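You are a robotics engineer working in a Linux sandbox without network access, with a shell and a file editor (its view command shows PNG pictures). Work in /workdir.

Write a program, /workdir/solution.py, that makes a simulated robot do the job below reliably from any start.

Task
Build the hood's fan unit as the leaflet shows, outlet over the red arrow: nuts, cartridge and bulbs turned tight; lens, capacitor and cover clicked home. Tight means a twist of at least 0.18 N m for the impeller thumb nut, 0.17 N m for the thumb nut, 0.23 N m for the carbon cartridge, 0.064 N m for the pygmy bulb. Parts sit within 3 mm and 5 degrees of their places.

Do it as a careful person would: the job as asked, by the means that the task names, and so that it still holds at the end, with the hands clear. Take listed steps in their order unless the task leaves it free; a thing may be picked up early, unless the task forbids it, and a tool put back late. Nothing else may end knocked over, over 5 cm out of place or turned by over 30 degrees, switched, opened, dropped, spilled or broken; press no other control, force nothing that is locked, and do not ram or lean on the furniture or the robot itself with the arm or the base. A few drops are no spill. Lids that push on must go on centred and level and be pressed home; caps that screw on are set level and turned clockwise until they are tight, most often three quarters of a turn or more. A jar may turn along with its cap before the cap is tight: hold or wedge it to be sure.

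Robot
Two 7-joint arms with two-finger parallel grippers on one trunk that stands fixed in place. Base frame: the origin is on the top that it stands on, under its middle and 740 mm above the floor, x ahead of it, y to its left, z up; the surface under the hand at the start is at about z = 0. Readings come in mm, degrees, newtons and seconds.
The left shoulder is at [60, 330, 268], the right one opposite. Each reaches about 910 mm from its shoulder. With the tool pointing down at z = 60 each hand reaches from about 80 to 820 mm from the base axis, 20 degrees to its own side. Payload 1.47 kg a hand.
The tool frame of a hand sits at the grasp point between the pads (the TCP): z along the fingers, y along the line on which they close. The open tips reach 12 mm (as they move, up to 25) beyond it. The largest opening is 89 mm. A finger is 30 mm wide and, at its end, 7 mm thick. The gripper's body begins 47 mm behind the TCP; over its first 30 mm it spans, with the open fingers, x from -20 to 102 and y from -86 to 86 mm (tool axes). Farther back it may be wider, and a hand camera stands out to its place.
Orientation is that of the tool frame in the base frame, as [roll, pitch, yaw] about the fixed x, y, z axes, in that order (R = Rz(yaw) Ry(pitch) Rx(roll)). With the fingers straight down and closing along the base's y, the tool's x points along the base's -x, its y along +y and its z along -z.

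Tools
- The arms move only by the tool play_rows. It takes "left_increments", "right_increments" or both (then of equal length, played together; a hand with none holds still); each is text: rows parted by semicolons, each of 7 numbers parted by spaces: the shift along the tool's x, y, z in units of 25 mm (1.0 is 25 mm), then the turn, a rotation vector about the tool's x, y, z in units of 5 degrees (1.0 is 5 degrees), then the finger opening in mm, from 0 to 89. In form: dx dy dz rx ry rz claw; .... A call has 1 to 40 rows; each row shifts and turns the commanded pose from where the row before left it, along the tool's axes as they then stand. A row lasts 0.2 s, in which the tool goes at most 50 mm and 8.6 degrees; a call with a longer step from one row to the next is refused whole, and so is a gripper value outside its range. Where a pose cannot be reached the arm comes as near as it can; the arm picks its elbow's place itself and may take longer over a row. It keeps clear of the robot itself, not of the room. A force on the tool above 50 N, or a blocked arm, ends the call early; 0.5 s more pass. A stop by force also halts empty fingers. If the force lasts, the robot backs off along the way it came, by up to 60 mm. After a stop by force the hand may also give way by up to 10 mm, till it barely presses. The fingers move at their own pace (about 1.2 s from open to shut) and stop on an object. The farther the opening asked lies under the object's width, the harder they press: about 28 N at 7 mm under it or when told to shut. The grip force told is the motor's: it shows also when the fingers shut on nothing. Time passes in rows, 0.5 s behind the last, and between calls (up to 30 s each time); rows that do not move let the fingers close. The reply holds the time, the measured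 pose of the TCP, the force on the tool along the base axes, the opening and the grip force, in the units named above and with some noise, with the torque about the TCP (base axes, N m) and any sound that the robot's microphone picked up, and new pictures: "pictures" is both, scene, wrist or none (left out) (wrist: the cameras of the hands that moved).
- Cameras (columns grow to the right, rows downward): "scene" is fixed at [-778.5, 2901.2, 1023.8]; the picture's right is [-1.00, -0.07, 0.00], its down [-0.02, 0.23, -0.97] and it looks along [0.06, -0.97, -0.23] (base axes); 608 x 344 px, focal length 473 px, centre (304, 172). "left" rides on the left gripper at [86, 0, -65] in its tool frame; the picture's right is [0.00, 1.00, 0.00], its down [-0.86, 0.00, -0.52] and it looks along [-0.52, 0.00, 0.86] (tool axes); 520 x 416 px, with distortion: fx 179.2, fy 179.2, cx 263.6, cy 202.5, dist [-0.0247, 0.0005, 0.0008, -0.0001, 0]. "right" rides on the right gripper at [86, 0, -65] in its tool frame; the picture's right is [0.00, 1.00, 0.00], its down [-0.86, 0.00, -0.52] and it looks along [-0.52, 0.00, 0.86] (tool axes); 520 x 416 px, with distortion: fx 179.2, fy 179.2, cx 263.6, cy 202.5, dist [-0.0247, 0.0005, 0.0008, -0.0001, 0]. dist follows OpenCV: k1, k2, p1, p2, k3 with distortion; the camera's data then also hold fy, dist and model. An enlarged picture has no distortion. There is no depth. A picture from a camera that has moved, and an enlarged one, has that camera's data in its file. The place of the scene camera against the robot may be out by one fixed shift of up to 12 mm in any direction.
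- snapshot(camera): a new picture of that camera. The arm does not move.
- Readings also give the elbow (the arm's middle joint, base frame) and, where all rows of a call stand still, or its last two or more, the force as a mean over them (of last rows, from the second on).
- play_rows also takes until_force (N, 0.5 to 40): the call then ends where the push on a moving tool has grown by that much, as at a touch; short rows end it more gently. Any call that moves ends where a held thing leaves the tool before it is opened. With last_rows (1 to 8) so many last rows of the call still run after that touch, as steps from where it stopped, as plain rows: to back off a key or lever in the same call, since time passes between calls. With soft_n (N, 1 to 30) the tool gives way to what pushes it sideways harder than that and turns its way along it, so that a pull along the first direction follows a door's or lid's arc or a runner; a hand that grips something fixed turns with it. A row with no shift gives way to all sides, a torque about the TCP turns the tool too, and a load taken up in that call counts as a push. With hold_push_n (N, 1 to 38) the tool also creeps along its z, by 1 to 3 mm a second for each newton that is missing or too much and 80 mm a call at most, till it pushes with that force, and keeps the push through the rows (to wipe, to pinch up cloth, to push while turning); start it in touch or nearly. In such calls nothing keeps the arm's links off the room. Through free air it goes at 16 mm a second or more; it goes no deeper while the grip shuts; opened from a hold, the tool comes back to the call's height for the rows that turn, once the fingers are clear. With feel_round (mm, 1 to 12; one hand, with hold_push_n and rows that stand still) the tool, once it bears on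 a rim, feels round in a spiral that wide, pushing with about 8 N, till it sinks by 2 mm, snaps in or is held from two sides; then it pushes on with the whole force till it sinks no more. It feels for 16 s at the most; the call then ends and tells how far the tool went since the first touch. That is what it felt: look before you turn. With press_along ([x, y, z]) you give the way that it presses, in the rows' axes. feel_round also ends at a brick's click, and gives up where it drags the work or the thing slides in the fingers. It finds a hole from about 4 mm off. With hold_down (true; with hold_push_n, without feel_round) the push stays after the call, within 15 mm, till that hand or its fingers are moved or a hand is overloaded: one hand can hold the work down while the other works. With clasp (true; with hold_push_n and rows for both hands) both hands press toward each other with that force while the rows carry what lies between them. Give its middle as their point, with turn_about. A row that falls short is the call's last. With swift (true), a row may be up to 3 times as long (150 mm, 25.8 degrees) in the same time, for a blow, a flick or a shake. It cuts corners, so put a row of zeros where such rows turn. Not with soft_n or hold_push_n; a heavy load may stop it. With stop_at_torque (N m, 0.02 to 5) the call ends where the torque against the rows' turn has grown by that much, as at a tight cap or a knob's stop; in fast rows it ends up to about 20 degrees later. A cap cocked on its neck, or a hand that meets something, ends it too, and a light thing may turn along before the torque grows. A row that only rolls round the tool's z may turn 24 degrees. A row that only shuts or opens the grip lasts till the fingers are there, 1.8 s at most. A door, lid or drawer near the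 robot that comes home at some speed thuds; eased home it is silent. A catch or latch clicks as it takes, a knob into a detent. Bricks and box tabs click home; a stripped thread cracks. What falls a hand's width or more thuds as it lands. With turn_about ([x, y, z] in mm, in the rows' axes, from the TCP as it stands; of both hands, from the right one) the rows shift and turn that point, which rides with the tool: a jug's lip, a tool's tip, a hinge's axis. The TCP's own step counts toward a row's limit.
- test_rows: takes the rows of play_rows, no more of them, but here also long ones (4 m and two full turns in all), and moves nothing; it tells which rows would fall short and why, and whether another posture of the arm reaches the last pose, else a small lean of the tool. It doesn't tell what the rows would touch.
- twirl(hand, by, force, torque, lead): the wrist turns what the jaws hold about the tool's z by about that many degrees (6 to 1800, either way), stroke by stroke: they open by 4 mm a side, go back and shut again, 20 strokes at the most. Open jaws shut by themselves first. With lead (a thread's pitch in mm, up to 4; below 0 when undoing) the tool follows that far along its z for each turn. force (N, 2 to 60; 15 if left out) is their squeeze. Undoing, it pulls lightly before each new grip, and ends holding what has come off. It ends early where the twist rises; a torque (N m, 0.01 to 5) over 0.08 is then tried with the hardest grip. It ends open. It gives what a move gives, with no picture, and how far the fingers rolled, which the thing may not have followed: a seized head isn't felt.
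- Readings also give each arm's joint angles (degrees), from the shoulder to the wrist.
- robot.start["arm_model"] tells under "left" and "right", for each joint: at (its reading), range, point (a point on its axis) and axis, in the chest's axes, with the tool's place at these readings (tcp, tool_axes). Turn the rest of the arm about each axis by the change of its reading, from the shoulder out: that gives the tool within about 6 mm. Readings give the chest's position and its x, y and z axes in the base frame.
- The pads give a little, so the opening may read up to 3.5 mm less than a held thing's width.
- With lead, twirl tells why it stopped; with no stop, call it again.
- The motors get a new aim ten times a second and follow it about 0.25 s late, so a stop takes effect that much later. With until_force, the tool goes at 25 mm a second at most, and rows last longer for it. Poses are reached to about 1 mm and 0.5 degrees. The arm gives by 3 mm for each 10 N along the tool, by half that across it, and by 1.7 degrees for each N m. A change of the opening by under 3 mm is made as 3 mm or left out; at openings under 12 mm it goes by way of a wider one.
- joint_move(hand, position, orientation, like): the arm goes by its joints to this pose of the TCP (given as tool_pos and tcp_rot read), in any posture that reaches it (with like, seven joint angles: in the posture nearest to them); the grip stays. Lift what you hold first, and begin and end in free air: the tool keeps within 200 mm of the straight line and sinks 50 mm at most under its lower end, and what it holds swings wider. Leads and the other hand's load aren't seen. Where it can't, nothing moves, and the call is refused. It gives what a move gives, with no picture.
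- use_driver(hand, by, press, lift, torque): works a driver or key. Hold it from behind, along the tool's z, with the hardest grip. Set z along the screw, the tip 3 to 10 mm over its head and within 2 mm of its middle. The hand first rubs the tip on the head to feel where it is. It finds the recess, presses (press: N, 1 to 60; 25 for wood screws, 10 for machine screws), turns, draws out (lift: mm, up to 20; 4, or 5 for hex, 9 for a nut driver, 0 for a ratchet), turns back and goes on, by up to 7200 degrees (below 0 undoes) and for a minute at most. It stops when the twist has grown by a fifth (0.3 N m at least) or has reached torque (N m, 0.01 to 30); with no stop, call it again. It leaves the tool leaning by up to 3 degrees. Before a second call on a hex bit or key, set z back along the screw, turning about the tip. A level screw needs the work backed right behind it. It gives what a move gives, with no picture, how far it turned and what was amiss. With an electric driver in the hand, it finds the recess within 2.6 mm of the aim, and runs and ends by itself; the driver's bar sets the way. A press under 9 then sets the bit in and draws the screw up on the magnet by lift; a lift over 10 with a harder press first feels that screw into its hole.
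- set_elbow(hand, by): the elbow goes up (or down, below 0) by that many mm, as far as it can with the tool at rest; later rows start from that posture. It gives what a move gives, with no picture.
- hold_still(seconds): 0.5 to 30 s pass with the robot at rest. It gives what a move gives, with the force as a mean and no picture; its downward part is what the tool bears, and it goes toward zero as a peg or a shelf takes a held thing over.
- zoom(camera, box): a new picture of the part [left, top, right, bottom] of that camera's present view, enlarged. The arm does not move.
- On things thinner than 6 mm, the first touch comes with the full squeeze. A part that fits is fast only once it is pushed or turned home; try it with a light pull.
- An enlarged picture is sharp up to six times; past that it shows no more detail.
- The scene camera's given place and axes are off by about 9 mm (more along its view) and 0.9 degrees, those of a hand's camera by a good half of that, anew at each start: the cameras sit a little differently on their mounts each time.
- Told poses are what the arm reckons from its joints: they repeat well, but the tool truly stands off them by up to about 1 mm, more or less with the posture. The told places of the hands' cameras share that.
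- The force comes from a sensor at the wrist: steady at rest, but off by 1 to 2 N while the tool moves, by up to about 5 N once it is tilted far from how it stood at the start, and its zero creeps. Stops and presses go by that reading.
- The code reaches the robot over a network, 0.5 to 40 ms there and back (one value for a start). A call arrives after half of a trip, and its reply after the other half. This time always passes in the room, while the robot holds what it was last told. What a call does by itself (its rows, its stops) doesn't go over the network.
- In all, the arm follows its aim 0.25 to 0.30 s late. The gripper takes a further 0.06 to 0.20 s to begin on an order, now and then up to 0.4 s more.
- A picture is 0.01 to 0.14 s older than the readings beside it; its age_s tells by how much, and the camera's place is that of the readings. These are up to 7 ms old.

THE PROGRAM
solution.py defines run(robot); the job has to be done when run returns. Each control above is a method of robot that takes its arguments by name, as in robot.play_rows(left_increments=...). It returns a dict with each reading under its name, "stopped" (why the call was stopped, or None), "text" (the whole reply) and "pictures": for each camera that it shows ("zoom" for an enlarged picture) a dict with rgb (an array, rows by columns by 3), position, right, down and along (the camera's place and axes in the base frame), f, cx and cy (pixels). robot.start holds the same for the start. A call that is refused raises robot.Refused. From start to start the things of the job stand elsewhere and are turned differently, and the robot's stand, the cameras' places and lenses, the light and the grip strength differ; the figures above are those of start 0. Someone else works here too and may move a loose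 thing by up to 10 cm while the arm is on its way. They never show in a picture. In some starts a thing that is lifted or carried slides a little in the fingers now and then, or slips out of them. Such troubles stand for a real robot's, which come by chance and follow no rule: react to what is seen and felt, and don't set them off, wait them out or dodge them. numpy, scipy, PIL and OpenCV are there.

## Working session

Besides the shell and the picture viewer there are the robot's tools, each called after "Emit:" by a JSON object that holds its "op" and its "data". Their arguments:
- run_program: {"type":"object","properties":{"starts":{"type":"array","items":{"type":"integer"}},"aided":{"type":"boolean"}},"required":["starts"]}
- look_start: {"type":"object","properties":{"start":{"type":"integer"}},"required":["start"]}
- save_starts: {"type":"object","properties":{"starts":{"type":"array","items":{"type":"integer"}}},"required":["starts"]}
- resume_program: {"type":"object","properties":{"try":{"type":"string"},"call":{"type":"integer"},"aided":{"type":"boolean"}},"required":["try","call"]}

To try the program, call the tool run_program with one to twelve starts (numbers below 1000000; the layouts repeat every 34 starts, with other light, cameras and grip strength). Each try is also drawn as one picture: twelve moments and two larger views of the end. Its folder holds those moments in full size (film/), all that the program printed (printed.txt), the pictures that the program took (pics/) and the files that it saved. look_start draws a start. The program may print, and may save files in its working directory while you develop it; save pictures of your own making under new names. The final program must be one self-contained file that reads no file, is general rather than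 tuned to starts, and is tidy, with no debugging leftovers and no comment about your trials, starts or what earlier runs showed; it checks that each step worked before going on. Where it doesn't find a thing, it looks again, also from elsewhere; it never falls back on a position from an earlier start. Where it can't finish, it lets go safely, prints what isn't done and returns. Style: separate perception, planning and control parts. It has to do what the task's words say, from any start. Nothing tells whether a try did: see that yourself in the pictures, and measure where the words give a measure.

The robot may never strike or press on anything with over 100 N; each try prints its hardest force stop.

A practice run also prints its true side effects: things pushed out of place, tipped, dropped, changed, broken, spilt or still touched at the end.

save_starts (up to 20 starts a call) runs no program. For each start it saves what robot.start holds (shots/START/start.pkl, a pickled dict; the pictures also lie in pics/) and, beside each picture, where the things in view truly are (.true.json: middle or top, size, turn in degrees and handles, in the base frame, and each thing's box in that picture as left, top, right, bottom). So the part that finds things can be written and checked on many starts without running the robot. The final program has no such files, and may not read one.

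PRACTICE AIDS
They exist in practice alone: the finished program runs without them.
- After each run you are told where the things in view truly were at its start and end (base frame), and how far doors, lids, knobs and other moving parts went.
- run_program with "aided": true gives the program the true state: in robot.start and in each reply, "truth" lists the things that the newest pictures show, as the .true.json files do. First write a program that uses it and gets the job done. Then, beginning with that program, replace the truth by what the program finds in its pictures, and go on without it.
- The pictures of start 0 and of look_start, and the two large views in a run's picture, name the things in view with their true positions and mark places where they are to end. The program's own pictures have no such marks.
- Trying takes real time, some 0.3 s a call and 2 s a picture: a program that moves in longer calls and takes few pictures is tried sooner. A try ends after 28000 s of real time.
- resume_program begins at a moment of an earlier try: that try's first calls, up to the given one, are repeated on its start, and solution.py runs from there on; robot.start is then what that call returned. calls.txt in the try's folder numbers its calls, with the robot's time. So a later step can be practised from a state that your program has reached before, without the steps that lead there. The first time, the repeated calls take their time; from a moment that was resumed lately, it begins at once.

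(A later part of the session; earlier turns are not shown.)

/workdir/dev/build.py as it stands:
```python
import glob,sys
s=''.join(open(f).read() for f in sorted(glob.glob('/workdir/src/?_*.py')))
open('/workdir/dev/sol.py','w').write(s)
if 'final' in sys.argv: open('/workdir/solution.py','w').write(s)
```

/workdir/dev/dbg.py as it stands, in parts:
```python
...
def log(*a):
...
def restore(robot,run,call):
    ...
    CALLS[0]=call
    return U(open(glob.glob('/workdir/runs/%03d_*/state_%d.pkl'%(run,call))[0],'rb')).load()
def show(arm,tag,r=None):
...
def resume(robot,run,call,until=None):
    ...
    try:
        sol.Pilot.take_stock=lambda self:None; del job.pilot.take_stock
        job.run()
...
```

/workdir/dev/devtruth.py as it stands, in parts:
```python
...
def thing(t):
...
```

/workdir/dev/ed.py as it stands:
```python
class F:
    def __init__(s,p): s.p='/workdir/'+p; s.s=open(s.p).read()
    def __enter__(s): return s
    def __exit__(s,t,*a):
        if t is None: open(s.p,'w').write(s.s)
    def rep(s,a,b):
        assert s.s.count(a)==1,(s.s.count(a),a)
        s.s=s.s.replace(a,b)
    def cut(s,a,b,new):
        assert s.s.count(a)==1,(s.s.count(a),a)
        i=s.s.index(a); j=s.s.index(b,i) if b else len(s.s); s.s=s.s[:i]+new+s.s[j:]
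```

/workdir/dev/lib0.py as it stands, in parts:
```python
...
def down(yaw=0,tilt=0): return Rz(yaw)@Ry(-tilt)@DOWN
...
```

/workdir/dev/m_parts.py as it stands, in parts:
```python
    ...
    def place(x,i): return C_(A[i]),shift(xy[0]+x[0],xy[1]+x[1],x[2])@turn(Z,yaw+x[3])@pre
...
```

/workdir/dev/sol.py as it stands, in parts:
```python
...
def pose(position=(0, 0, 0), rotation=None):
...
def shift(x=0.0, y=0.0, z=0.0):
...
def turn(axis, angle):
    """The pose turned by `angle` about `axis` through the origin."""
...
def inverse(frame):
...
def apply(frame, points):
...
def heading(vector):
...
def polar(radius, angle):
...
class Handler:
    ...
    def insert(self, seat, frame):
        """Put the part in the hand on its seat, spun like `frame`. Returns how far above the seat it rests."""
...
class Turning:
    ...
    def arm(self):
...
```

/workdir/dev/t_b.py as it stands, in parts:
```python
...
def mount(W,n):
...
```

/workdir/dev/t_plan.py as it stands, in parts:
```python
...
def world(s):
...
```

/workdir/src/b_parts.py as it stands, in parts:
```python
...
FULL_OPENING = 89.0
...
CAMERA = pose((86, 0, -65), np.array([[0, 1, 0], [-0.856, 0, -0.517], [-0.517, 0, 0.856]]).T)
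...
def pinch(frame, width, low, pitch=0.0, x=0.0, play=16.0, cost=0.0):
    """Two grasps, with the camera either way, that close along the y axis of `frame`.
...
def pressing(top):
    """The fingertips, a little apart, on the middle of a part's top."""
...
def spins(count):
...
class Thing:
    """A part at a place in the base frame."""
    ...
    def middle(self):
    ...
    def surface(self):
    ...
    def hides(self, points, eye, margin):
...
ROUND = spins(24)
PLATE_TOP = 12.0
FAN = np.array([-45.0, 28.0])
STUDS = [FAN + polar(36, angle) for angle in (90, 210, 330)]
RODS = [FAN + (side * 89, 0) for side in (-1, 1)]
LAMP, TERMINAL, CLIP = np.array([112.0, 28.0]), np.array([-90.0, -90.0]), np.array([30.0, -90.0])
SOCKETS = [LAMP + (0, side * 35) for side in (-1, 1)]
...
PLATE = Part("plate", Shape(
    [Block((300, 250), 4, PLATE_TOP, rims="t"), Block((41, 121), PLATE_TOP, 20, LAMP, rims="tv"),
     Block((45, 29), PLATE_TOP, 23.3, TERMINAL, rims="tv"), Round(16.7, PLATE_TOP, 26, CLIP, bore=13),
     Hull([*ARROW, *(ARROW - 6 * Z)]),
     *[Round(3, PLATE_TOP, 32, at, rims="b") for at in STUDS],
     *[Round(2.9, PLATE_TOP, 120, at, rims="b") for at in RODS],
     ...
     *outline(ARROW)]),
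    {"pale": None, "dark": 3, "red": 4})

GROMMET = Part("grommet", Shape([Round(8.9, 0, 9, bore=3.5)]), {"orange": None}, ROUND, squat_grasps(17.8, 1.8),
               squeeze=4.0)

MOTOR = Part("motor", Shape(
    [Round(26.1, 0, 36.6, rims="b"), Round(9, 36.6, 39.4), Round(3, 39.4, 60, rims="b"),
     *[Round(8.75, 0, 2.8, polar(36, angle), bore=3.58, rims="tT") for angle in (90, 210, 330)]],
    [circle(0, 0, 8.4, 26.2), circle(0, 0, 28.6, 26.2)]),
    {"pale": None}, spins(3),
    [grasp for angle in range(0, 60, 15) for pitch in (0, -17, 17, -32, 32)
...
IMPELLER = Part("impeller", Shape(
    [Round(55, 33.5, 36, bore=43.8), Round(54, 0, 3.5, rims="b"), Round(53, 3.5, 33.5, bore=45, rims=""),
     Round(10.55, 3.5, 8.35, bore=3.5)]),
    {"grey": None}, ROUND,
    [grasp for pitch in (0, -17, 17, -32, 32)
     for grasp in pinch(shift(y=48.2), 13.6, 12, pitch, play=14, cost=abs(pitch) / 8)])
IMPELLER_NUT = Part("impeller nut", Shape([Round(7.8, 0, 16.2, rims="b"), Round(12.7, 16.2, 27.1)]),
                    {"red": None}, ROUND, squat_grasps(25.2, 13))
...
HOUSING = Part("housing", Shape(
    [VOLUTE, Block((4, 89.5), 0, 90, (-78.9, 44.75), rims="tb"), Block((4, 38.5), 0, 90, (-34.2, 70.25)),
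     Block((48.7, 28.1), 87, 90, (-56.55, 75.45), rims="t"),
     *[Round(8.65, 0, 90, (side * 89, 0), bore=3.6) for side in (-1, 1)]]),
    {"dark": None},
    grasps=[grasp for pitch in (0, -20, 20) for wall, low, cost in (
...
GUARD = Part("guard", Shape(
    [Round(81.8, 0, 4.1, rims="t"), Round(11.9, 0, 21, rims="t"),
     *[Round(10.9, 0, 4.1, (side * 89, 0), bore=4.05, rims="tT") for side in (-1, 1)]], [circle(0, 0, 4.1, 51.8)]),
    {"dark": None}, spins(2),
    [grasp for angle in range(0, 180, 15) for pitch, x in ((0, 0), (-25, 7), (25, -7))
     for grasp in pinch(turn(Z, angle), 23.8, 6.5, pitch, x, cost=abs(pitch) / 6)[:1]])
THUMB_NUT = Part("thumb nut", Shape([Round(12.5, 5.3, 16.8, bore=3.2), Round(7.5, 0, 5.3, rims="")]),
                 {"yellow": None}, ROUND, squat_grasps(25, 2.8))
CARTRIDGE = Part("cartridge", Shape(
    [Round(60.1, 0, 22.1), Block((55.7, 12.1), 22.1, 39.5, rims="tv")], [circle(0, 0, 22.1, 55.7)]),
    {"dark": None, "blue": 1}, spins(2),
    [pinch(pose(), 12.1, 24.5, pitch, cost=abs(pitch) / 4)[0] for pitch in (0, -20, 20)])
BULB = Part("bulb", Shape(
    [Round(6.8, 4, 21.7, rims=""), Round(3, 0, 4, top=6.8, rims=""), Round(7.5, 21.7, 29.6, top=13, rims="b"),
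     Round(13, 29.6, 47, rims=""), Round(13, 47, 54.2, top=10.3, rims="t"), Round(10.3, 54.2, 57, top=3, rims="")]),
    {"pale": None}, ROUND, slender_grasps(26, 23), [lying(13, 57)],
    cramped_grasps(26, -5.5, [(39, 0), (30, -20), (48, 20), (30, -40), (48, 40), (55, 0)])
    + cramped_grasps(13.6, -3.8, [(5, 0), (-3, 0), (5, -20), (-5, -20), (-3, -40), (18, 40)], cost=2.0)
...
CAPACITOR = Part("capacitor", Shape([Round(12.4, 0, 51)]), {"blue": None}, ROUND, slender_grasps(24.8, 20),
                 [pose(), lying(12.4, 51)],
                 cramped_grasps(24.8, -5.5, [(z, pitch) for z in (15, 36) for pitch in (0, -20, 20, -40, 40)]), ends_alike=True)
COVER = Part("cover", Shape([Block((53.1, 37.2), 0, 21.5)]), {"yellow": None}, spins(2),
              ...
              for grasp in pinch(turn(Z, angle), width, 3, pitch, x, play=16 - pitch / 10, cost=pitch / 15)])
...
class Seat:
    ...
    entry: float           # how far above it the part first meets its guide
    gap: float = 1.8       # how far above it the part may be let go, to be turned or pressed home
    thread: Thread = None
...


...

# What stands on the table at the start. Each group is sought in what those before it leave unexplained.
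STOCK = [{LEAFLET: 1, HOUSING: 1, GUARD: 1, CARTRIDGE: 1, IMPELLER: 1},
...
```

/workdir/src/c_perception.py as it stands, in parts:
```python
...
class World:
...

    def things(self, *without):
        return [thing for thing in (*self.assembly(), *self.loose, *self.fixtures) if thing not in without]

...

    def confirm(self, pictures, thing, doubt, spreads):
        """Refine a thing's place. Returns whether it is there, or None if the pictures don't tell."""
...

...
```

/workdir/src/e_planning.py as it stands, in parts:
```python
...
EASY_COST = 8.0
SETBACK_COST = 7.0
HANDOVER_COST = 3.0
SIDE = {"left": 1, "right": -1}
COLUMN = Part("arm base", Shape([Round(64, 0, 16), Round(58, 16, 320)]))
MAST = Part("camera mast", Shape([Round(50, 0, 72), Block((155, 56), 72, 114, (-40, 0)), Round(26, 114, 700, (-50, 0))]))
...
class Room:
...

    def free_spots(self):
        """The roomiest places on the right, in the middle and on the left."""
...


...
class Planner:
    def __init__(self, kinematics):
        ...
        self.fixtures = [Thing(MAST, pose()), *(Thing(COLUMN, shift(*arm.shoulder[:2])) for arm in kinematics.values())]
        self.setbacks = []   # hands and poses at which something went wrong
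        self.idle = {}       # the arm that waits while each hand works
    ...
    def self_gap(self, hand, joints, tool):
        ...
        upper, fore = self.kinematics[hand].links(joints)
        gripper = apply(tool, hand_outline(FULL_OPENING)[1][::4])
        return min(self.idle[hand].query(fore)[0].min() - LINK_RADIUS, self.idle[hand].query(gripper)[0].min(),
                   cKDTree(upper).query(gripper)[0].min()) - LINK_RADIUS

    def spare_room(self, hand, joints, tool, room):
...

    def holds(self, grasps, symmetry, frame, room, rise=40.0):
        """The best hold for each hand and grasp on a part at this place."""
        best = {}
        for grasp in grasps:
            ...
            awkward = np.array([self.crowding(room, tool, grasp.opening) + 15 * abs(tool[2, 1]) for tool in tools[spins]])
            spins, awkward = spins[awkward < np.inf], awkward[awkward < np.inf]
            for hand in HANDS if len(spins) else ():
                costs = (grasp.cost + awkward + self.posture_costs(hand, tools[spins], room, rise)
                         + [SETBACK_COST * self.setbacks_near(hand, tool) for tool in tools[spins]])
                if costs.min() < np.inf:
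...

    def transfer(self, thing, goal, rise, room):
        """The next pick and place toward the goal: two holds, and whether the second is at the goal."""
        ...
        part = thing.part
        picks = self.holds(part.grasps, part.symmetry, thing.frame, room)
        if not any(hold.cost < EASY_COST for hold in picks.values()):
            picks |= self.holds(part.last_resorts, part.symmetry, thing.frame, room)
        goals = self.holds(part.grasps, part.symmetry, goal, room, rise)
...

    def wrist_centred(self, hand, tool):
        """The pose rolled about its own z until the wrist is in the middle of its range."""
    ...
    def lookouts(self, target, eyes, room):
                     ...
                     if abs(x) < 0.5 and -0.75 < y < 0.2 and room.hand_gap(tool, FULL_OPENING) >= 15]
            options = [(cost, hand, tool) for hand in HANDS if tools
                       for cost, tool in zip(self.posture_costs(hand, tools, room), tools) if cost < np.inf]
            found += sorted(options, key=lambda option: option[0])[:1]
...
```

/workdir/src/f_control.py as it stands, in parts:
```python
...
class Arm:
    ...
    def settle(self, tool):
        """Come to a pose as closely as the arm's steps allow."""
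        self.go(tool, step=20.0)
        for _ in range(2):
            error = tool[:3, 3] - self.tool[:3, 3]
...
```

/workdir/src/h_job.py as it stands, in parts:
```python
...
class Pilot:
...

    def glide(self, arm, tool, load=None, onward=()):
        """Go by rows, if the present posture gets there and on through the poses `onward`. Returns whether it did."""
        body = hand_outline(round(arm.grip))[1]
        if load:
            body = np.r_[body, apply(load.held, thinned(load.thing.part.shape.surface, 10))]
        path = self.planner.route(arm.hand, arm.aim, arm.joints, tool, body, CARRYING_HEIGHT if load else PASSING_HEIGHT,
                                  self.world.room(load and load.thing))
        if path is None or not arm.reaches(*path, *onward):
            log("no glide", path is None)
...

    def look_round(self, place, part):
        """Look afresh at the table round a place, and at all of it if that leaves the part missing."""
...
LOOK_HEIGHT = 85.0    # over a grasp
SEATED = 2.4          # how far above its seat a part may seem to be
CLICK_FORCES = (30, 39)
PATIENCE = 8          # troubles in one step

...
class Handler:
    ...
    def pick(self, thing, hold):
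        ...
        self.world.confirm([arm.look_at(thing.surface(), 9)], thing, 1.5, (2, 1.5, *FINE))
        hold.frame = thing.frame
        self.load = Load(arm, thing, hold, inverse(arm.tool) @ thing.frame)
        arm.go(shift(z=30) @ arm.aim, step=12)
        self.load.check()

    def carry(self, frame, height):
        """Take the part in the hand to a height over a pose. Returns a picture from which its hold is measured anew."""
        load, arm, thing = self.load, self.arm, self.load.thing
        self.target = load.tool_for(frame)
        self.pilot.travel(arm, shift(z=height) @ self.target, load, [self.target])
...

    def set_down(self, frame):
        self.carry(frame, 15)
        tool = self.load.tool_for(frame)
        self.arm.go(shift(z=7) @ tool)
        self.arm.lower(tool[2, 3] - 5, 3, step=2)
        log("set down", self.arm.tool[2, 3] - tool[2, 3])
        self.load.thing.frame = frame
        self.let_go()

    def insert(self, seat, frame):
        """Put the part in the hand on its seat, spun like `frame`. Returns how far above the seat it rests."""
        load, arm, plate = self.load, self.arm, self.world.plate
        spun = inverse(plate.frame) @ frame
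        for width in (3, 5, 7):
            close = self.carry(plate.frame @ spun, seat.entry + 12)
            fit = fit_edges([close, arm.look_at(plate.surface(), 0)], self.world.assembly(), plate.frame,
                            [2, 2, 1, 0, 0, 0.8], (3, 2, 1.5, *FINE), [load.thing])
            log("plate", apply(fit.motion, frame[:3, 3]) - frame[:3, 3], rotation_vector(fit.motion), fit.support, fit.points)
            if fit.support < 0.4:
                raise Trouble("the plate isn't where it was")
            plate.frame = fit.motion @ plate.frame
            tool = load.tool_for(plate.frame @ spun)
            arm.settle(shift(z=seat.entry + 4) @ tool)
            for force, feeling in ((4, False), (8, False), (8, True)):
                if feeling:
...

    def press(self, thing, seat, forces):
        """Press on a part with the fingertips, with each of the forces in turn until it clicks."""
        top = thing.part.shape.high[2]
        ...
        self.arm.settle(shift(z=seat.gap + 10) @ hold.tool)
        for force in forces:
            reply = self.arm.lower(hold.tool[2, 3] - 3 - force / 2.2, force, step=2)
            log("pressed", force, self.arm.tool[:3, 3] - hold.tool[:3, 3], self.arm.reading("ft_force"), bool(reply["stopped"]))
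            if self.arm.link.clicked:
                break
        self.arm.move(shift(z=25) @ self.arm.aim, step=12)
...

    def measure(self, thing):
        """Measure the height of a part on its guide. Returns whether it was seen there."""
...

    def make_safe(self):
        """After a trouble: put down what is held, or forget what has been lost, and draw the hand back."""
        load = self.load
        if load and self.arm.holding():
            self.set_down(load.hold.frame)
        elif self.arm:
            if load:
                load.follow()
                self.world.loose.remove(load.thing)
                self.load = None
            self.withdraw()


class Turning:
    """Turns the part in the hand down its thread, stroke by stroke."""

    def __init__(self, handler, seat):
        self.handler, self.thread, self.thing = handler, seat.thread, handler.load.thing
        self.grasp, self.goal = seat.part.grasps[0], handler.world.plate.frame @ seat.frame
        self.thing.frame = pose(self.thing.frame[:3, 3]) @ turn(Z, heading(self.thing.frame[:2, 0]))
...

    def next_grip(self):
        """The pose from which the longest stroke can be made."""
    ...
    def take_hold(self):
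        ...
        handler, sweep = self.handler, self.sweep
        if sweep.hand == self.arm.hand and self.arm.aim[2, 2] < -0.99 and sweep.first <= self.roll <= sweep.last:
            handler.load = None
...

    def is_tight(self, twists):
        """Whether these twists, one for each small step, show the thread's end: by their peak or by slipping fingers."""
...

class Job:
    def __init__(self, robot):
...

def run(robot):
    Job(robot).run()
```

View /workdir/runs/031_start73/film.png

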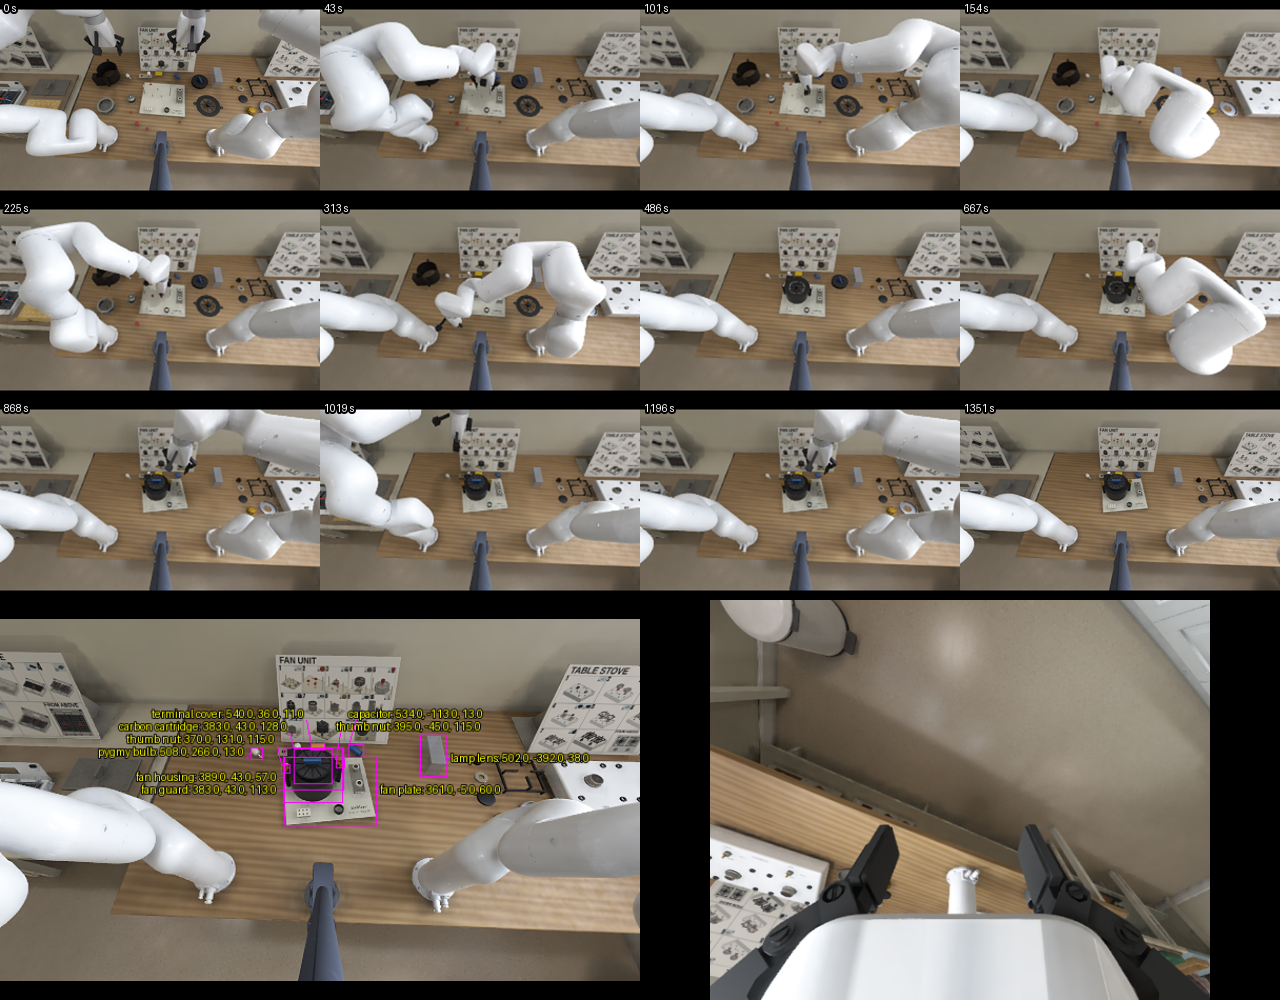

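```bash
cd /workdir; cat > /tmp/e.py <<'E'
import sys; sys.path.insert(0,'/workdir/dev')
from ed import F
with F('src/b_parts.py') as f:
    f.rep('''    {"pale": None, "dark": 3, "red": 4})
''','''    {"pale": None, "dark": 3, "red": 4},
    grasps=[grasp for y in (-40, 40) for grasp in pinch(shift(*(LAMP + (0, y))) @ turn(Z, 90), 41, 13.5)])
''')
    f.rep("               squeeze=4.0)","               squeeze=7.5)")
    f.cut('''    gap: float = 1.8 ''','''# What stands on the table''','''    gap: float = 2.6       # how far above it the part may be let go, to sink or be turned or pressed home
    thread: Thread = None
    push: float = 0.0      # the force that presses it home
    clicks: bool = False


NUT = partial(Thread, pitch=1.0, pace=23.5, snug=0.11, step=5.0)
SNAP = {"gap": 5.0, "push": 30.0, "clicks": True}

STEPS = [
    *[Seat(f"grommet {i + 1}", GROMMET, shift(*at, PLATE_TOP), 20, 9.0, push=8.0) for i, at in enumerate(STUDS)],
    Seat("motor", MOTOR, shift(*FAN, 21), 11),
    Seat("impeller", IMPELLER, shift(*FAN, 60.3), 21, 9.0),
    Seat("impeller nut", IMPELLER_NUT, shift(*FAN, 68.6), 13, 7.8, NUT(0.18)),
    Seat("housing", HOUSING, shift(*FAN, PLATE_TOP), 108),
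    Seat("guard", GUARD, shift(*FAN, 102), 18),
    *[Seat(f"thumb nut {i + 1}", THUMB_NUT, shift(*at, 106), 14, 7.8, NUT(0.17)) for i, at in enumerate(RODS)],
    Seat("cartridge", CARTRIDGE, shift(*FAN, 106.8), 17.2, 4.5, Thread(0.23, 3.0, 4.0, 0.13, 1.5)),
    *[Seat(f"bulb {i + 1}", BULB, shift(*at, 22.5), 17.5, 7.8, Thread(0.064, 2.8, 8.0, 0.07, 3.0))
      for i, at in enumerate(SOCKETS)],
    Seat("cover", COVER, shift(*TERMINAL, PLATE_TOP), 13, **SNAP),
    Seat("capacitor", CAPACITOR, shift(*CLIP, PLATE_TOP), 14, **SNAP),
    Seat("lens", LENS, shift(*LAMP, PLATE_TOP), 66, **SNAP),
]

''')
with F('src/e_planning.py') as f:
    f.rep('''HANDOVER_COST = 3.0
''','''HANDOVER_COST = 3.0
BLIND_COST = 5.0
''')
    f.rep('''    def free_spots(self):''','''    def hides(self, point, eye):
        return self.gap(np.linspace(point, eye, 25)[4:], 5) < 5

    def free_spots(self):''')
    f.rep('''        self.setbacks = []   #''','''        self.bases = cKDTree([arm.shoulder[:2] for arm in kinematics.values()])
        self.setbacks = []   #''')
    f.rep('''        gripper = apply(tool, hand_outline(FULL_OPENING)[1][::4])
        return min(self.idle[hand].query(fore)[0].min() - LINK_RADIUS, self.idle[hand].query(gripper)[0].min(),
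                   cKDTree(upper).query(gripper)[0].min()) - LINK_RADIUS
''','''        corners, skin = hand_outline(FULL_OPENING)
        gripper = apply(tool, np.r_[corners, skin[::4]])
        bases = self.bases.query(gripper[:, :2])[0] - np.interp(gripper[:, 2], (80, 170), (79, 67))
        return min(self.idle[hand].query(fore)[0].min() - 2 * LINK_RADIUS, bases.min(),
                   *(tree.query(gripper)[0].min() - LINK_RADIUS for tree in (self.idle[hand], cKDTree(upper))))
''')
    f.rep('''    def holds(self, grasps, symmetry, frame, room, rise=40.0):
        """The best hold for each hand and grasp on a part at this place."""
''','''    def holds(self, grasps, symmetry, frame, room, rise=40.0, in_view=None):
        """The best hold for each hand and grasp on a part at this place, if possible with a point in view."""
''')
    f.rep('''            spins, awkward = spins[awkward < np.inf], awkward[awkward < np.inf]
''','''            spins, awkward = spins[awkward < np.inf], awkward[awkward < np.inf]
            if in_view is not None:
                awkward += [BLIND_COST * room.hides(in_view, apply(tool, CAMERA[:3, 3]) + rise * Z) for tool in tools[spins]]
''')
    f.rep('''        picks = self.holds(part.grasps, part.symmetry, thing.frame, room)
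''','''        picks = self.holds(part.grasps, part.symmetry, thing.frame, room, in_view=thing.middle)
''')
    f.rep('''self.holds(part.last_resorts, part.symmetry, thing.frame, room)''','''self.holds(part.last_resorts, part.symmetry, thing.frame, room, in_view=thing.middle)''')
    f.rep('''    def wrist_centred(self, hand, tool):''','''    def is_cramped(self, plate):
        """Whether the arms' bases leave no fair way to fit one of the parts, with the plate at this pose."""
        things = [Thing(PLATE, plate), *self.fixtures]
        for seat in STEPS:
            part, goal = seat.part, plate @ seat.frame
            if self.bases.query(goal[:2, 3])[0] < 200:
                room = Room(np.concatenate([thing.surface() for thing in things]))
                needs = [(part.grasps, part.symmetry), *[(pressing(part.shape.high[2]), ROUND)] * seat.clicks]
                for grasps, symmetry in needs:
                    if not any(hold.cost < CRAMPED_COST for hold in self.holds(grasps, symmetry, goal, room).values()):
                        return True
            things.append(Thing(part, goal))
        return False

    def plate_shift(self, plate, room):
        """A short slide of the plate that gives all its seats room: the hold on it and the slide; or None."""
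        def distance(slide):
            return self.bases.query([(slide @ plate.frame @ seat.frame)[:2, 3] for seat in STEPS])[0].min()

        slides = [shift(*polar(length, angle)) for length in (42, 34, 26) for angle in range(0, 360, 15)]
        slides = [slide for slide in slides if room.tree.query(apply(slide, plate.surface()))[0].min() > 8]
        whole = Room(np.r_[room.points, plate.surface()[plate.surface()[:, 2] > 45]])
        holds = self.holds(PLATE.grasps, PLATE.symmetry, plate.frame, whole)
        for slide in sorted(slides, key=distance, reverse=True)[:4]:
            after = self.holds(PLATE.grasps, PLATE.symmetry, slide @ plate.frame, room)
            options = [(holds[key].cost + after[key].cost, holds[key]) for key in holds if key in after]
            if options and not self.is_cramped(slide @ plate.frame):
                return min(options, key=lambda option: option[0])[1], slide
        return None

    def wrist_centred(self, hand, tool):''')
    f.rep('''SETBACK_COST = 7.0
''','''CRAMPED_COST = 22.0
SETBACK_COST = 7.0
''')
E
python /tmp/e.py; python dev/build.py; cd dev; cat > t_cr.py <<'E'
from t_plan import *
for s in map(int,sys.argv[1:]):
    P,W=world(s); t0=time.time(); plate=W.plate.frame; things=[W.plate,*P.fixtures]; out=[]
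    for seat in STEPS:
        part,goal=seat.part,plate@seat.frame; r=P.bases.query(goal[:2,3])[0]
        if r<200:
            room=Room(np.concatenate([t.surface() for t in things]))
            c=[min([h.cost for h in P.holds(g,sy,goal,room).values()],default=99) for g,sy in [(part.grasps,part.symmetry),*[(pressing(part.shape.high[2]),ROUND)]*seat.clicks]]
            out.append('%s r%.0f %s'%(seat.name,r,np.round(c)))
        things.append(Thing(part,goal))
    if P.is_cramped(plate):
        r=P.plate_shift(W.plate,W.room(W.plate)); out.append('CRAMPED %s'%(r and (r[0].hand,round(r[0].cost,1),r[1][:2,3]),))
    if out: print(s,'%.0fs'%(time.time()-t0),' | '.join(out),flush=True)
E
(OMP_NUM_THREADS=1 timeout 550 python t_cr.py $(seq 0 2 33) > /tmp/a.txt 2>&1 &); OMP_NUM_THREADS=1 timeout 550 python t_cr.py $(seq 1 2 33); sleep 15; cat /tmp/a.txt
```

```text
3 3s cover r200 [ 4. 11.]
11 7s capacitor r188 [0. 0.]
17 3s cover r183 [7. 1.]
21 10s cover r175 [ 4. 10.] | capacitor r144 [3. 1.]
23 19s cover r138 [99. 21.] | capacitor r188 [0. 0.] | CRAMPED ('right', np.float64(0.0), array([11., 41.]))
27 6s capacitor r199 [1. 6.]
29 9s bulb 1 r181 [0.] | capacitor r139 [4. 2.]
31 10s cover r174 [ 5. 12.] | capacitor r188 [0. 0.]
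0 6s grommet 2 r195 [0.] | thumb nut 1 r135 [3.]
12 10s bulb 1 r185 [0.] | capacitor r145 [2. 1.]
14 10s cover r175 [ 4. 10.] | capacitor r151 [2. 0.]
20 4s cover r192 [7. 1.]
24 6s capacitor r171 [1. 0.]
26 7s capacitor r180 [1. 6.]
32 16s grommet 2 r181 [0.] | thumb nut 1 r155 [0.] | cover r130 [99. 15.] | CRAMPED ('left', np.float64(0.0), array([ 29., -17.]))
```

```bash
cd /workdir; grep -h -A1 "\] measured" runs/031_start{75,78,91,100,73}/printed.txt | grep -B1 fitted | grep -v "^--" | paste - - | awk '{print $9, $4}' | sort | awk '{a[$1]=a[$1]" "$2} END {for (k in a) print k, a[k]}' | cut -c1-170; cat > /tmp/e.py <<'E'
import sys; sys.path.insert(0,'/workdir/dev')
from ed import F
with F('src/c_perception.py') as f:
    f.rep('''    def confirm(self, pictures, thing, doubt, spreads):''','''    def follow_plate(self, pictures):
        """Search for the plate if it isn't seen in its place, and take over its pose if it has moved."""
        def match(frame):
            self.plate.frame = frame
            fit = fit_edges(pictures, self.assembly(), frame, 5 * LEVEL + 3 * YAW, (9, 8, *SEARCH), self.loose)
            log("plate match", (fit.motion @ frame - before)[:2, 3], fit.support, fit.points)
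            return fit.support, fit.motion @ frame

        before = self.plate.frame
        matches = [match(before)]
        if matches[0][0] < 0.6:
            chart = Chart(pictures, self.table, before[:2, 3] + [[-130], [130]])
            matches += [match(thing.frame) for _, thing in sightings(chart, PLATE)[:3]]
        support, frame = max(matches, key=lambda entry: entry[0])
        moved = np.linalg.norm(apply(frame, PLATE.shape.surface) - apply(before, PLATE.shape.surface), axis=1).max()
        self.plate.frame = frame if support > 0.45 and moved > 3.5 else before

    def find_on_guide(self, pictures, thing, seat):
        """Measure how far a part has gone down its guide. Returns whether it was seen there."""
        goal, best = self.plate.frame @ seat.frame, (0.0, None)
        goal = goal @ turn(Z, heading(thing.frame[:2, 0]) - heading(goal[:2, 0]))
        for height in np.arange(0, seat.entry + 3, 4):
            trial = Thing(thing.part, shift(z=height) @ goal)
            fit = fit_edges(pictures, [trial], trial.frame, [0.5, 0.5, 2.5, 0, 0, 0], (3, 2, 1.5, *FINE), self.things(thing))
            log("on guide", height, (fit.motion @ trial.frame - goal)[:3, 3], fit.support, fit.points)
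            if fit.support > best[0] + 0.05:
                best = fit.support, fit.motion @ trial.frame
            if best[0] > 0.75:
                break
        if best[0] > 0.45:
            thing.frame = best[1]
        return best[0] > 0.45

    def confirm(self, pictures, thing, doubt, spreads):''')
with F('src/e_planning.py') as f:
    f.rep('''            options = [(cost, hand, tool) for hand in HANDS if tools
''','''            options = [(cost + BLIND_COST * room.hides(target, eye), hand, tool) for hand in HANDS if tools
''')
    f.rep('''    def transfer(self, thing, goal, rise, room):''','''    def resting_place(self, part, hold, room):
        """A pose in which a part can be set down without a change of hold: a roomy one, or else where it was."""
        key = hold.hand, hold.grasp
        options = [holds[key] for holds in self.stopovers(part, [hold.grasp], room) if key in holds]
        return min(options, key=lambda option: option.cost, default=hold).frame

    def transfer(self, thing, goal, rise, room):''')
with F('src/f_control.py') as f:
    f.rep('''        """Come to a pose as closely as the arm's steps allow."""
        self.go(tool, step=20.0)
''','''        """Come to a pose as closely as the arm's steps allow, unless something is felt in the way."""
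        self.go(tool, step=5.0, until_force=7)
''')
with F('src/h_job.py') as f:
    f.rep('''    def glide(self, arm, tool, load=None, onward=()):''','''    def carrying_height(self, thing, start, end):
        """How high to carry a thing: low, but above the loose parts near its way."""
        track = cKDTree(np.linspace(start[:2, 3], end[:2, 3], 20))
        near = [other for other in self.world.loose if other.part.grasps and other is not thing
                and track.query(other.middle[:2])[0] < other.part.shape.reach + thing.part.shape.reach + 110]
        return max([CARRYING_HEIGHT, *(other.surface()[:, 2].max() + 10 for other in near)])

    def glide(self, arm, tool, load=None, onward=()):''')
    f.rep('''        body = hand_outline(round(arm.grip))[1]
        if load:
            body = np.r_[body, apply(load.held, thinned(load.thing.part.shape.surface, 10))]
        path = self.planner.route(arm.hand, arm.aim, arm.joints, tool, body, CARRYING_HEIGHT if load else PASSING_HEIGHT,
                                  self.world.room(load and load.thing))
''','''        body, height = hand_outline(round(arm.grip))[1], PASSING_HEIGHT
        if load:
            body = np.r_[body, apply(load.held, thinned(load.thing.part.shape.surface, 10))]
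            height = self.carrying_height(load.thing, arm.aim, tool)
        path = self.planner.route(arm.hand, arm.aim, arm.joints, tool, body, height, self.world.room(load and load.thing))
''')
    f.rep('''    def look_round(self, place, part):''','''    def check_plate(self):
        offsets = [(*polar(130, angle), 400) for angle in range(0, 360, 60)]
        pictures = [picture for arm in self.views(self.world.plate.frame[:3, 3], offsets, 2) for picture in arm.tiles()]
        if pictures:
            self.world.follow_plate(pictures)

    def look_round(self, place, part):''')
    f.rep('''CLICK_FORCES = (30, 39)
''','')
    f.rep('''SEATED = 2.4 ''','''SEATED = 2.7 ''')
    f.rep('''        hold.frame = thing.frame
        self.load = Load(arm, thing, hold, inverse(arm.tool) @ thing.frame)
        arm.go(shift(z=30) @ arm.aim, step=12)
        self.load.check()
''','''        hold.frame = thing.frame
        self.load = Load(arm, thing, hold, inverse(arm.tool) @ thing.frame)
        stopped = arm.move(shift(z=30) @ arm.aim, step=5, until_force=11)["stopped"]
        self.load.check()
        if stopped:
            arm.go(shift(z=tool[2, 3] - arm.aim[2, 3]) @ arm.aim, step=5)
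            self.let_go()
            raise Trouble(f"the {part.name} doesn't come up")
''')
    f.cut('''    def set_down(self, frame):''','''    def insert(self''','''    def set_down(self, frame):
        self.carry(frame, 40)
        tool = self.load.tool_for(frame)
        self.arm.settle(shift(z=9) @ tool)
        self.arm.lower(tool[2, 3] - 5, 3, step=2)
        log("set down", self.arm.tool[2, 3] - tool[2, 3])
        if self.arm.tool[2, 3] - tool[2, 3] > 6:
            raise Trouble(f"something lies where the {self.load.thing.part.name} was to be set down")
        self.load.thing.frame = frame
        self.let_go()

    def slide_plate(self, hold, slide):
        self.reach(hold.hand, hold.tool, hold.grasp.opening, LOOK_HEIGHT)
        arm, plate = self.arm, self.world.plate
        arm.settle(hold.tool)
        arm.set_grip(hold.grasp.width - PLATE.squeeze)
        arm.move(slide @ arm.aim, step=4, until_force=25, still=2)
        log("slid", (arm.tool - hold.tool)[:3, 3], arm.reading("ft_force"), arm.width)
        plate.frame = shift(*(arm.tool - hold.tool)[:2, 3]) @ plate.frame
        arm.set_grip(hold.grasp.opening)
        self.withdraw()

''')
    f.rep('''spun like `frame`. Returns how far above the seat it rests."""''','''spun like `frame`."""''')
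    f.cut('''            for force, feeling in ((4, False)''','''    def press(self''','''            for force in (3, 8, 8):
                if force > 3 and (arm.tool[2, 3] - tool[2, 3] > seat.entry - 3.5 or jammed):
                    arm.feel_round(width)
                arm.lower(tool[2, 3] - 3, force)
                log("pushed", force, arm.tool[:3, 3] - tool[:3, 3], arm.reading("ft_force"))
                load.check()
                jammed = force > 3
                if arm.tool[2, 3] - tool[2, 3] < seat.gap:
                    load.follow()
                    return
            arm.go(shift(z=seat.entry + 12 + tool[2, 3] - arm.aim[2, 3]) @ arm.aim, step=8)
        raise Trouble(f"the {seat.part.name} doesn't go in")

''')
    f.rep('''            for force in (3, 8, 8):
                if force > 3 and (arm.tool[2, 3] - tool[2, 3] > seat.entry - 3.5 or jammed):
                    arm.feel_round(width)
''','''            for force, feeling_above in ((3, np.inf), (8, seat.entry - 3.5), (8, 0)):
                if arm.tool[2, 3] - tool[2, 3] > feeling_above:
                    arm.feel_round(width)
''')
    f.rep('''                jammed = force > 3
''','')
    f.rep('''    def press(self, thing, seat, forces):
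        """Press on a part with the fingertips, with each of the forces in turn until it clicks."""''','''    def press(self, thing, seat):
        """Press on a part with the fingertips, and again harder if it should have clicked and hasn't."""''')
    f.rep('''        for force in forces:
''','''        for force in (seat.push, 1.3 * seat.push):
''')
    f.rep('''            if self.arm.link.clicked:
                break''','''            if self.arm.link.clicked or not seat.clicks:
                break''')
    f.cut('''    def measure(self, thing):''','''class Turning''','''    def make_safe(self):
        """After a trouble: put down what is held, or forget what has been lost, and draw the hand back."""
        load = self.load
        if load and self.arm.holding():
            self.withdraw()
            self.set_down(self.planner.resting_place(load.thing.part, load.hold, self.world.room(load.thing)))
        elif self.target is not None:
            if load:
                load.follow()
                self.world.loose.remove(load.thing)
                self.load = None
            self.withdraw()
        self.target = None


''')
    f.rep('''    def __init__(self, handler, seat):
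        self.handler, self.thread, self.thing = handler, seat.thread, handler.load.thing
''','''    def __init__(self, handler, seat, thing):
        self.handler, self.thread, self.thing = handler, seat.thread, thing
''')
    f.rep('''    def next_grip(self):''','''    def measure(self):
        """See how far the part has gone down."""
        thing = self.thing
        fit = fit_edges([self.arm.look_at(thing.surface(), 12)], [thing], thing.frame, [0.4, 0.4, 3, 0, 0, 0],
                        (3, 2, 1.5, *FINE), self.handler.world.things(thing))
        log("measured", fit.support, fit.points)
        if fit.support > 0.33:
            thing.frame = fit.motion @ thing.frame

    def next_grip(self):''')
    f.cut('''        if sweep.hand == self.arm.hand and''','''    def is_tight''','''        if handler.load:
            if sweep.hand == self.arm.hand and self.arm.aim[2, 2] < -0.99 and sweep.first <= self.roll <= sweep.last:
                handler.load = None
                self.zeros.append(self.arm.twist())
                return
            handler.let_go()
        handler.reach(sweep.hand, self.next_grip(), self.grasp.opening, 45)
        self.measure()
        self.arm.settle(shift(z=35) @ self.next_grip())
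        self.arm.lower(self.next_grip()[2, 3], 6, step=5)
        self.grip()

    def wind_back(self):
        self.arm.set_grip(self.grasp.width + SLACK)
        if self.thing.part.symmetry is not ROUND:
            self.arm.go(shift(z=25) @ self.arm.aim)
        self.measure()
        self.arm.roll(self.sweep.roll(self.next_grip()) - self.roll)
        self.arm.go(self.next_grip(), step=5, until_force=7)
        self.grip()
        log("stroke", self.thing.frame[:3, 3] - self.goal[:3, 3], self.arm.width, self.zeros[-1])

''')
    f.cut('''class Job:''','''def run(robot):''','''class Step:
    """One step of the leaflet."""

    def __init__(self, handler, seat):
        self.handler, self.seat = handler, seat
        self.pilot, self.world, self.planner = handler.pilot, handler.world, handler.planner
        self.thing = None        # the part that is being worked on
        self.oriented = []       # things whose ends have been told apart
        self.at_plate = False    # whether a hand has worked at the plate since that was last checked
        self.entered = False     # whether the part is on its guide
        self.tries = 0           # to make it fast, since it was put there
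        self.fast = False

    @property
    def goal(self):
        return self.world.plate.frame @ self.seat.frame

    @property
    def height(self):
        return self.thing.frame[2, 3] - self.goal[2, 3]

    def choose(self):
        """The nearest part that can be taken, with its next pick and place."""
        part = self.seat.part
        things = [thing for thing in self.world.loose if thing.part is part]
        for self.thing in sorted(things, key=lambda thing: math.dist(thing.middle, self.goal[:3, 3])):
            if part.ends_alike and self.thing not in self.oriented:
                self.pilot.find_top(self.thing)
                self.oriented.append(self.thing)
            plan = self.planner.transfer(self.thing, self.goal, self.seat.entry + 15, self.world.room(self.thing))
            if plan:
                return plan
        raise Trouble(f"there is no way to take the {part.name}" if things else f"the {part.name} wasn't found")

    def bring(self):
        """Take a part one move on toward its seat."""
        taking, placing, final = self.choose()
        log("==", self.seat.name, taking.hand, (self.seat.part.grasps + self.seat.part.last_resorts).index(taking.grasp), taking.cost, placing.cost, final)
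        self.handler.pick(self.thing, taking)
        self.entered, self.fast, self.tries = False, False, 0
        if final:
            self.at_plate, self.pilot.link.clicked = True, False
            self.handler.insert(self.seat, placing.frame)
            self.entered = True
        else:
            self.handler.set_down(placing.frame)

    def fasten(self):
        """Turn or press the part home, as far as it needs that."""
        seat, link = self.seat, self.pilot.link
        self.at_plate, self.tries = True, self.tries + 1
        if seat.thread:
            self.fast = Turning(self.handler, seat, self.thing).tighten()
            return
        if self.handler.load:
            self.handler.let_go()
        if seat.push and (self.tries > 1 or (not link.clicked if seat.clicks else self.height > 1.8)):
            self.handler.press(self.thing, seat)
        self.fast = link.clicked or not seat.clicks

    def is_home(self, arms):
        """Whether the part is fast, and these arms' cameras see it on its seat."""
        body = self.seat.part.shape.surface
        guide = np.r_[apply(self.goal, body), apply(self.goal, body) + min(self.seat.entry, 25) * Z]
        pictures = [arm.look_at(guide, 10) for arm in arms]
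        seen = pictures and self.world.find_on_guide(pictures, self.thing, self.seat)
        log("fitted", self.seat.name, self.fast, seen, self.thing.frame[:3, 3] - self.goal[:3, 3])
        return bool(seen and self.fast and self.height < SEATED), seen

    def advance(self):
        """Do what comes next. Returns whether the step is done."""
        most_tries = 2 if self.seat.thread or self.seat.push else 1
        if not self.entered or self.tries >= most_tries or self.height > self.seat.gap + 1:
            self.bring()
        if not self.entered:
            return False
        self.fasten()
        if not self.is_home([self.handler.arm])[0]:
            raise Trouble(f"the {self.seat.part.name} isn't home")
        return True

    def recover(self):
        """Find out afresh how things stand. Returns whether the step is done after all."""
        self.entered &= not (self.handler.load and self.handler.arm.holding())
        self.handler.make_safe()
        if self.at_plate:
            self.pilot.check_plate()
            self.at_plate = False
        if self.entered and self.thing in self.world.loose:
            offsets = [(*polar(100, angle), 200) for angle in range(0, 360, 45)]
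            home, seen = self.is_home(self.pilot.views(apply(self.goal, self.seat.part.shape.middle), offsets, 2))
            if seen:
                return home
            self.world.loose.remove(self.thing)
        self.entered = False
        self.pilot.look_round((self.thing or self.world.plate).middle, self.seat.part)
        return False

    def run(self):
        troubles, unsure = 0, False
        for _ in range(4 * PATIENCE):
            try:
                done, unsure = self.recover() if unsure else self.advance(), False
            except Trouble as trouble:
                print(f"{self.seat.name}: {trouble}")
                done, unsure, troubles = False, True, troubles + 1
                if self.handler.target is not None:
                    self.planner.setbacks.append((self.handler.arm.hand, self.handler.target))
            if not unsure:
                self.handler.target = None
            if done:
                self.world.mount(self.thing, self.seat)
                return
            if troubles == PATIENCE:
                break
        raise Trouble(f"the {self.seat.name} couldn't be fitted")


class Job:
    def __init__(self, robot):
        self.pilot = Pilot(robot)
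        self.handler = Handler(self.pilot)
        self.world, self.planner = self.pilot.world, self.pilot.planner

    def make_room(self):
        """Draw the plate a little way off if it stands too near an arm's base to be worked on."""
        plate = self.world.plate
        plan = self.planner.is_cramped(plate.frame) and self.planner.plate_shift(plate, self.world.room(plate))
        if plan:
            try:
                self.handler.slide_plate(*plan)
            except Trouble as trouble:
                print(f"While making room: {trouble}")
                self.handler.make_safe()
            self.pilot.check_plate()

    def fit(self, seat):
        Step(self.handler, seat).run()

    def finish(self):
        """Leave the hands empty and clear of the work."""
        parking_moves = [partial(self.pilot.park, arm) for arm in self.pilot.arms.values()]
        for move in [self.handler.make_safe] * 2 + parking_moves:
            try:
                move()
            except Trouble as trouble:
                print(f"While clearing away: {trouble}")

    def run(self):
        try:
            self.pilot.take_stock()
            self.make_room()
            for seat in STEPS:
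                self.fit(seat)
        except Trouble as trouble:
            print(f"Giving up: {trouble}")
        self.finish()
        undone = [seat.name for seat in STEPS if seat not in self.world.mounted]
        print("Not done: " + ", ".join(undone) if undone else "The fan unit is built.")


''')
with F('src/c_perception.py') as f:
    f.rep('''    def things(self, *without):''','''    def mount(self, thing, seat):
        """Count a part as fitted."""
        spin = heading(thing.frame[:2, 0]) - heading((self.plate.frame @ seat.frame)[:2, 0])
        self.loose.remove(thing)
        self.mounted[seat] = seat.frame @ turn(Z, spin)

    def things(self, *without):''')
with F('dev/dbg.py') as f:
    f.rep("sol.Pilot.take_stock=lambda self:None; del job.pilot.take_stock","sol.Pilot.take_stock=lambda self:None; sol.Job.make_room=lambda self:None; del job.pilot.take_stock")
    f.rep("glob.glob('/workdir/runs/%03d_*/state_%d.pkl'%(run,call))[0]","'/workdir/runs/%s/state_%d.pkl'%(run,call)")
E
python /tmp/e.py; python dev/build.py
```

```text
guard  0.81 0.867 0.869 0.902 0.904
capacitor  0.97 0.98
cartridge  0.604 0.623 0.744 0.813
motor  0.746 0.761 0.781 0.797 0.851
bulb  0.693 0.733 0.747 0.773 0.787 0.8 0.853 0.907
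thumb  0.87 0.898 0.917 0.935 0.935 0.935 0.944 0.972 0.991 0.991
lens  0.854 1.063
impeller  0.743 0.77 0.784 0.829 0.84 0.871 0.875 0.926 0.935 0.947
grommet  0.855 0.929 0.955 0.976 0.976 0.976 0.976 0.977 0.977 0.977 1.0 1.0 1.0 1.0 1.0
cover  0.954 0.984
housing  0.877 0.895 0.899 0.911 0.936
```

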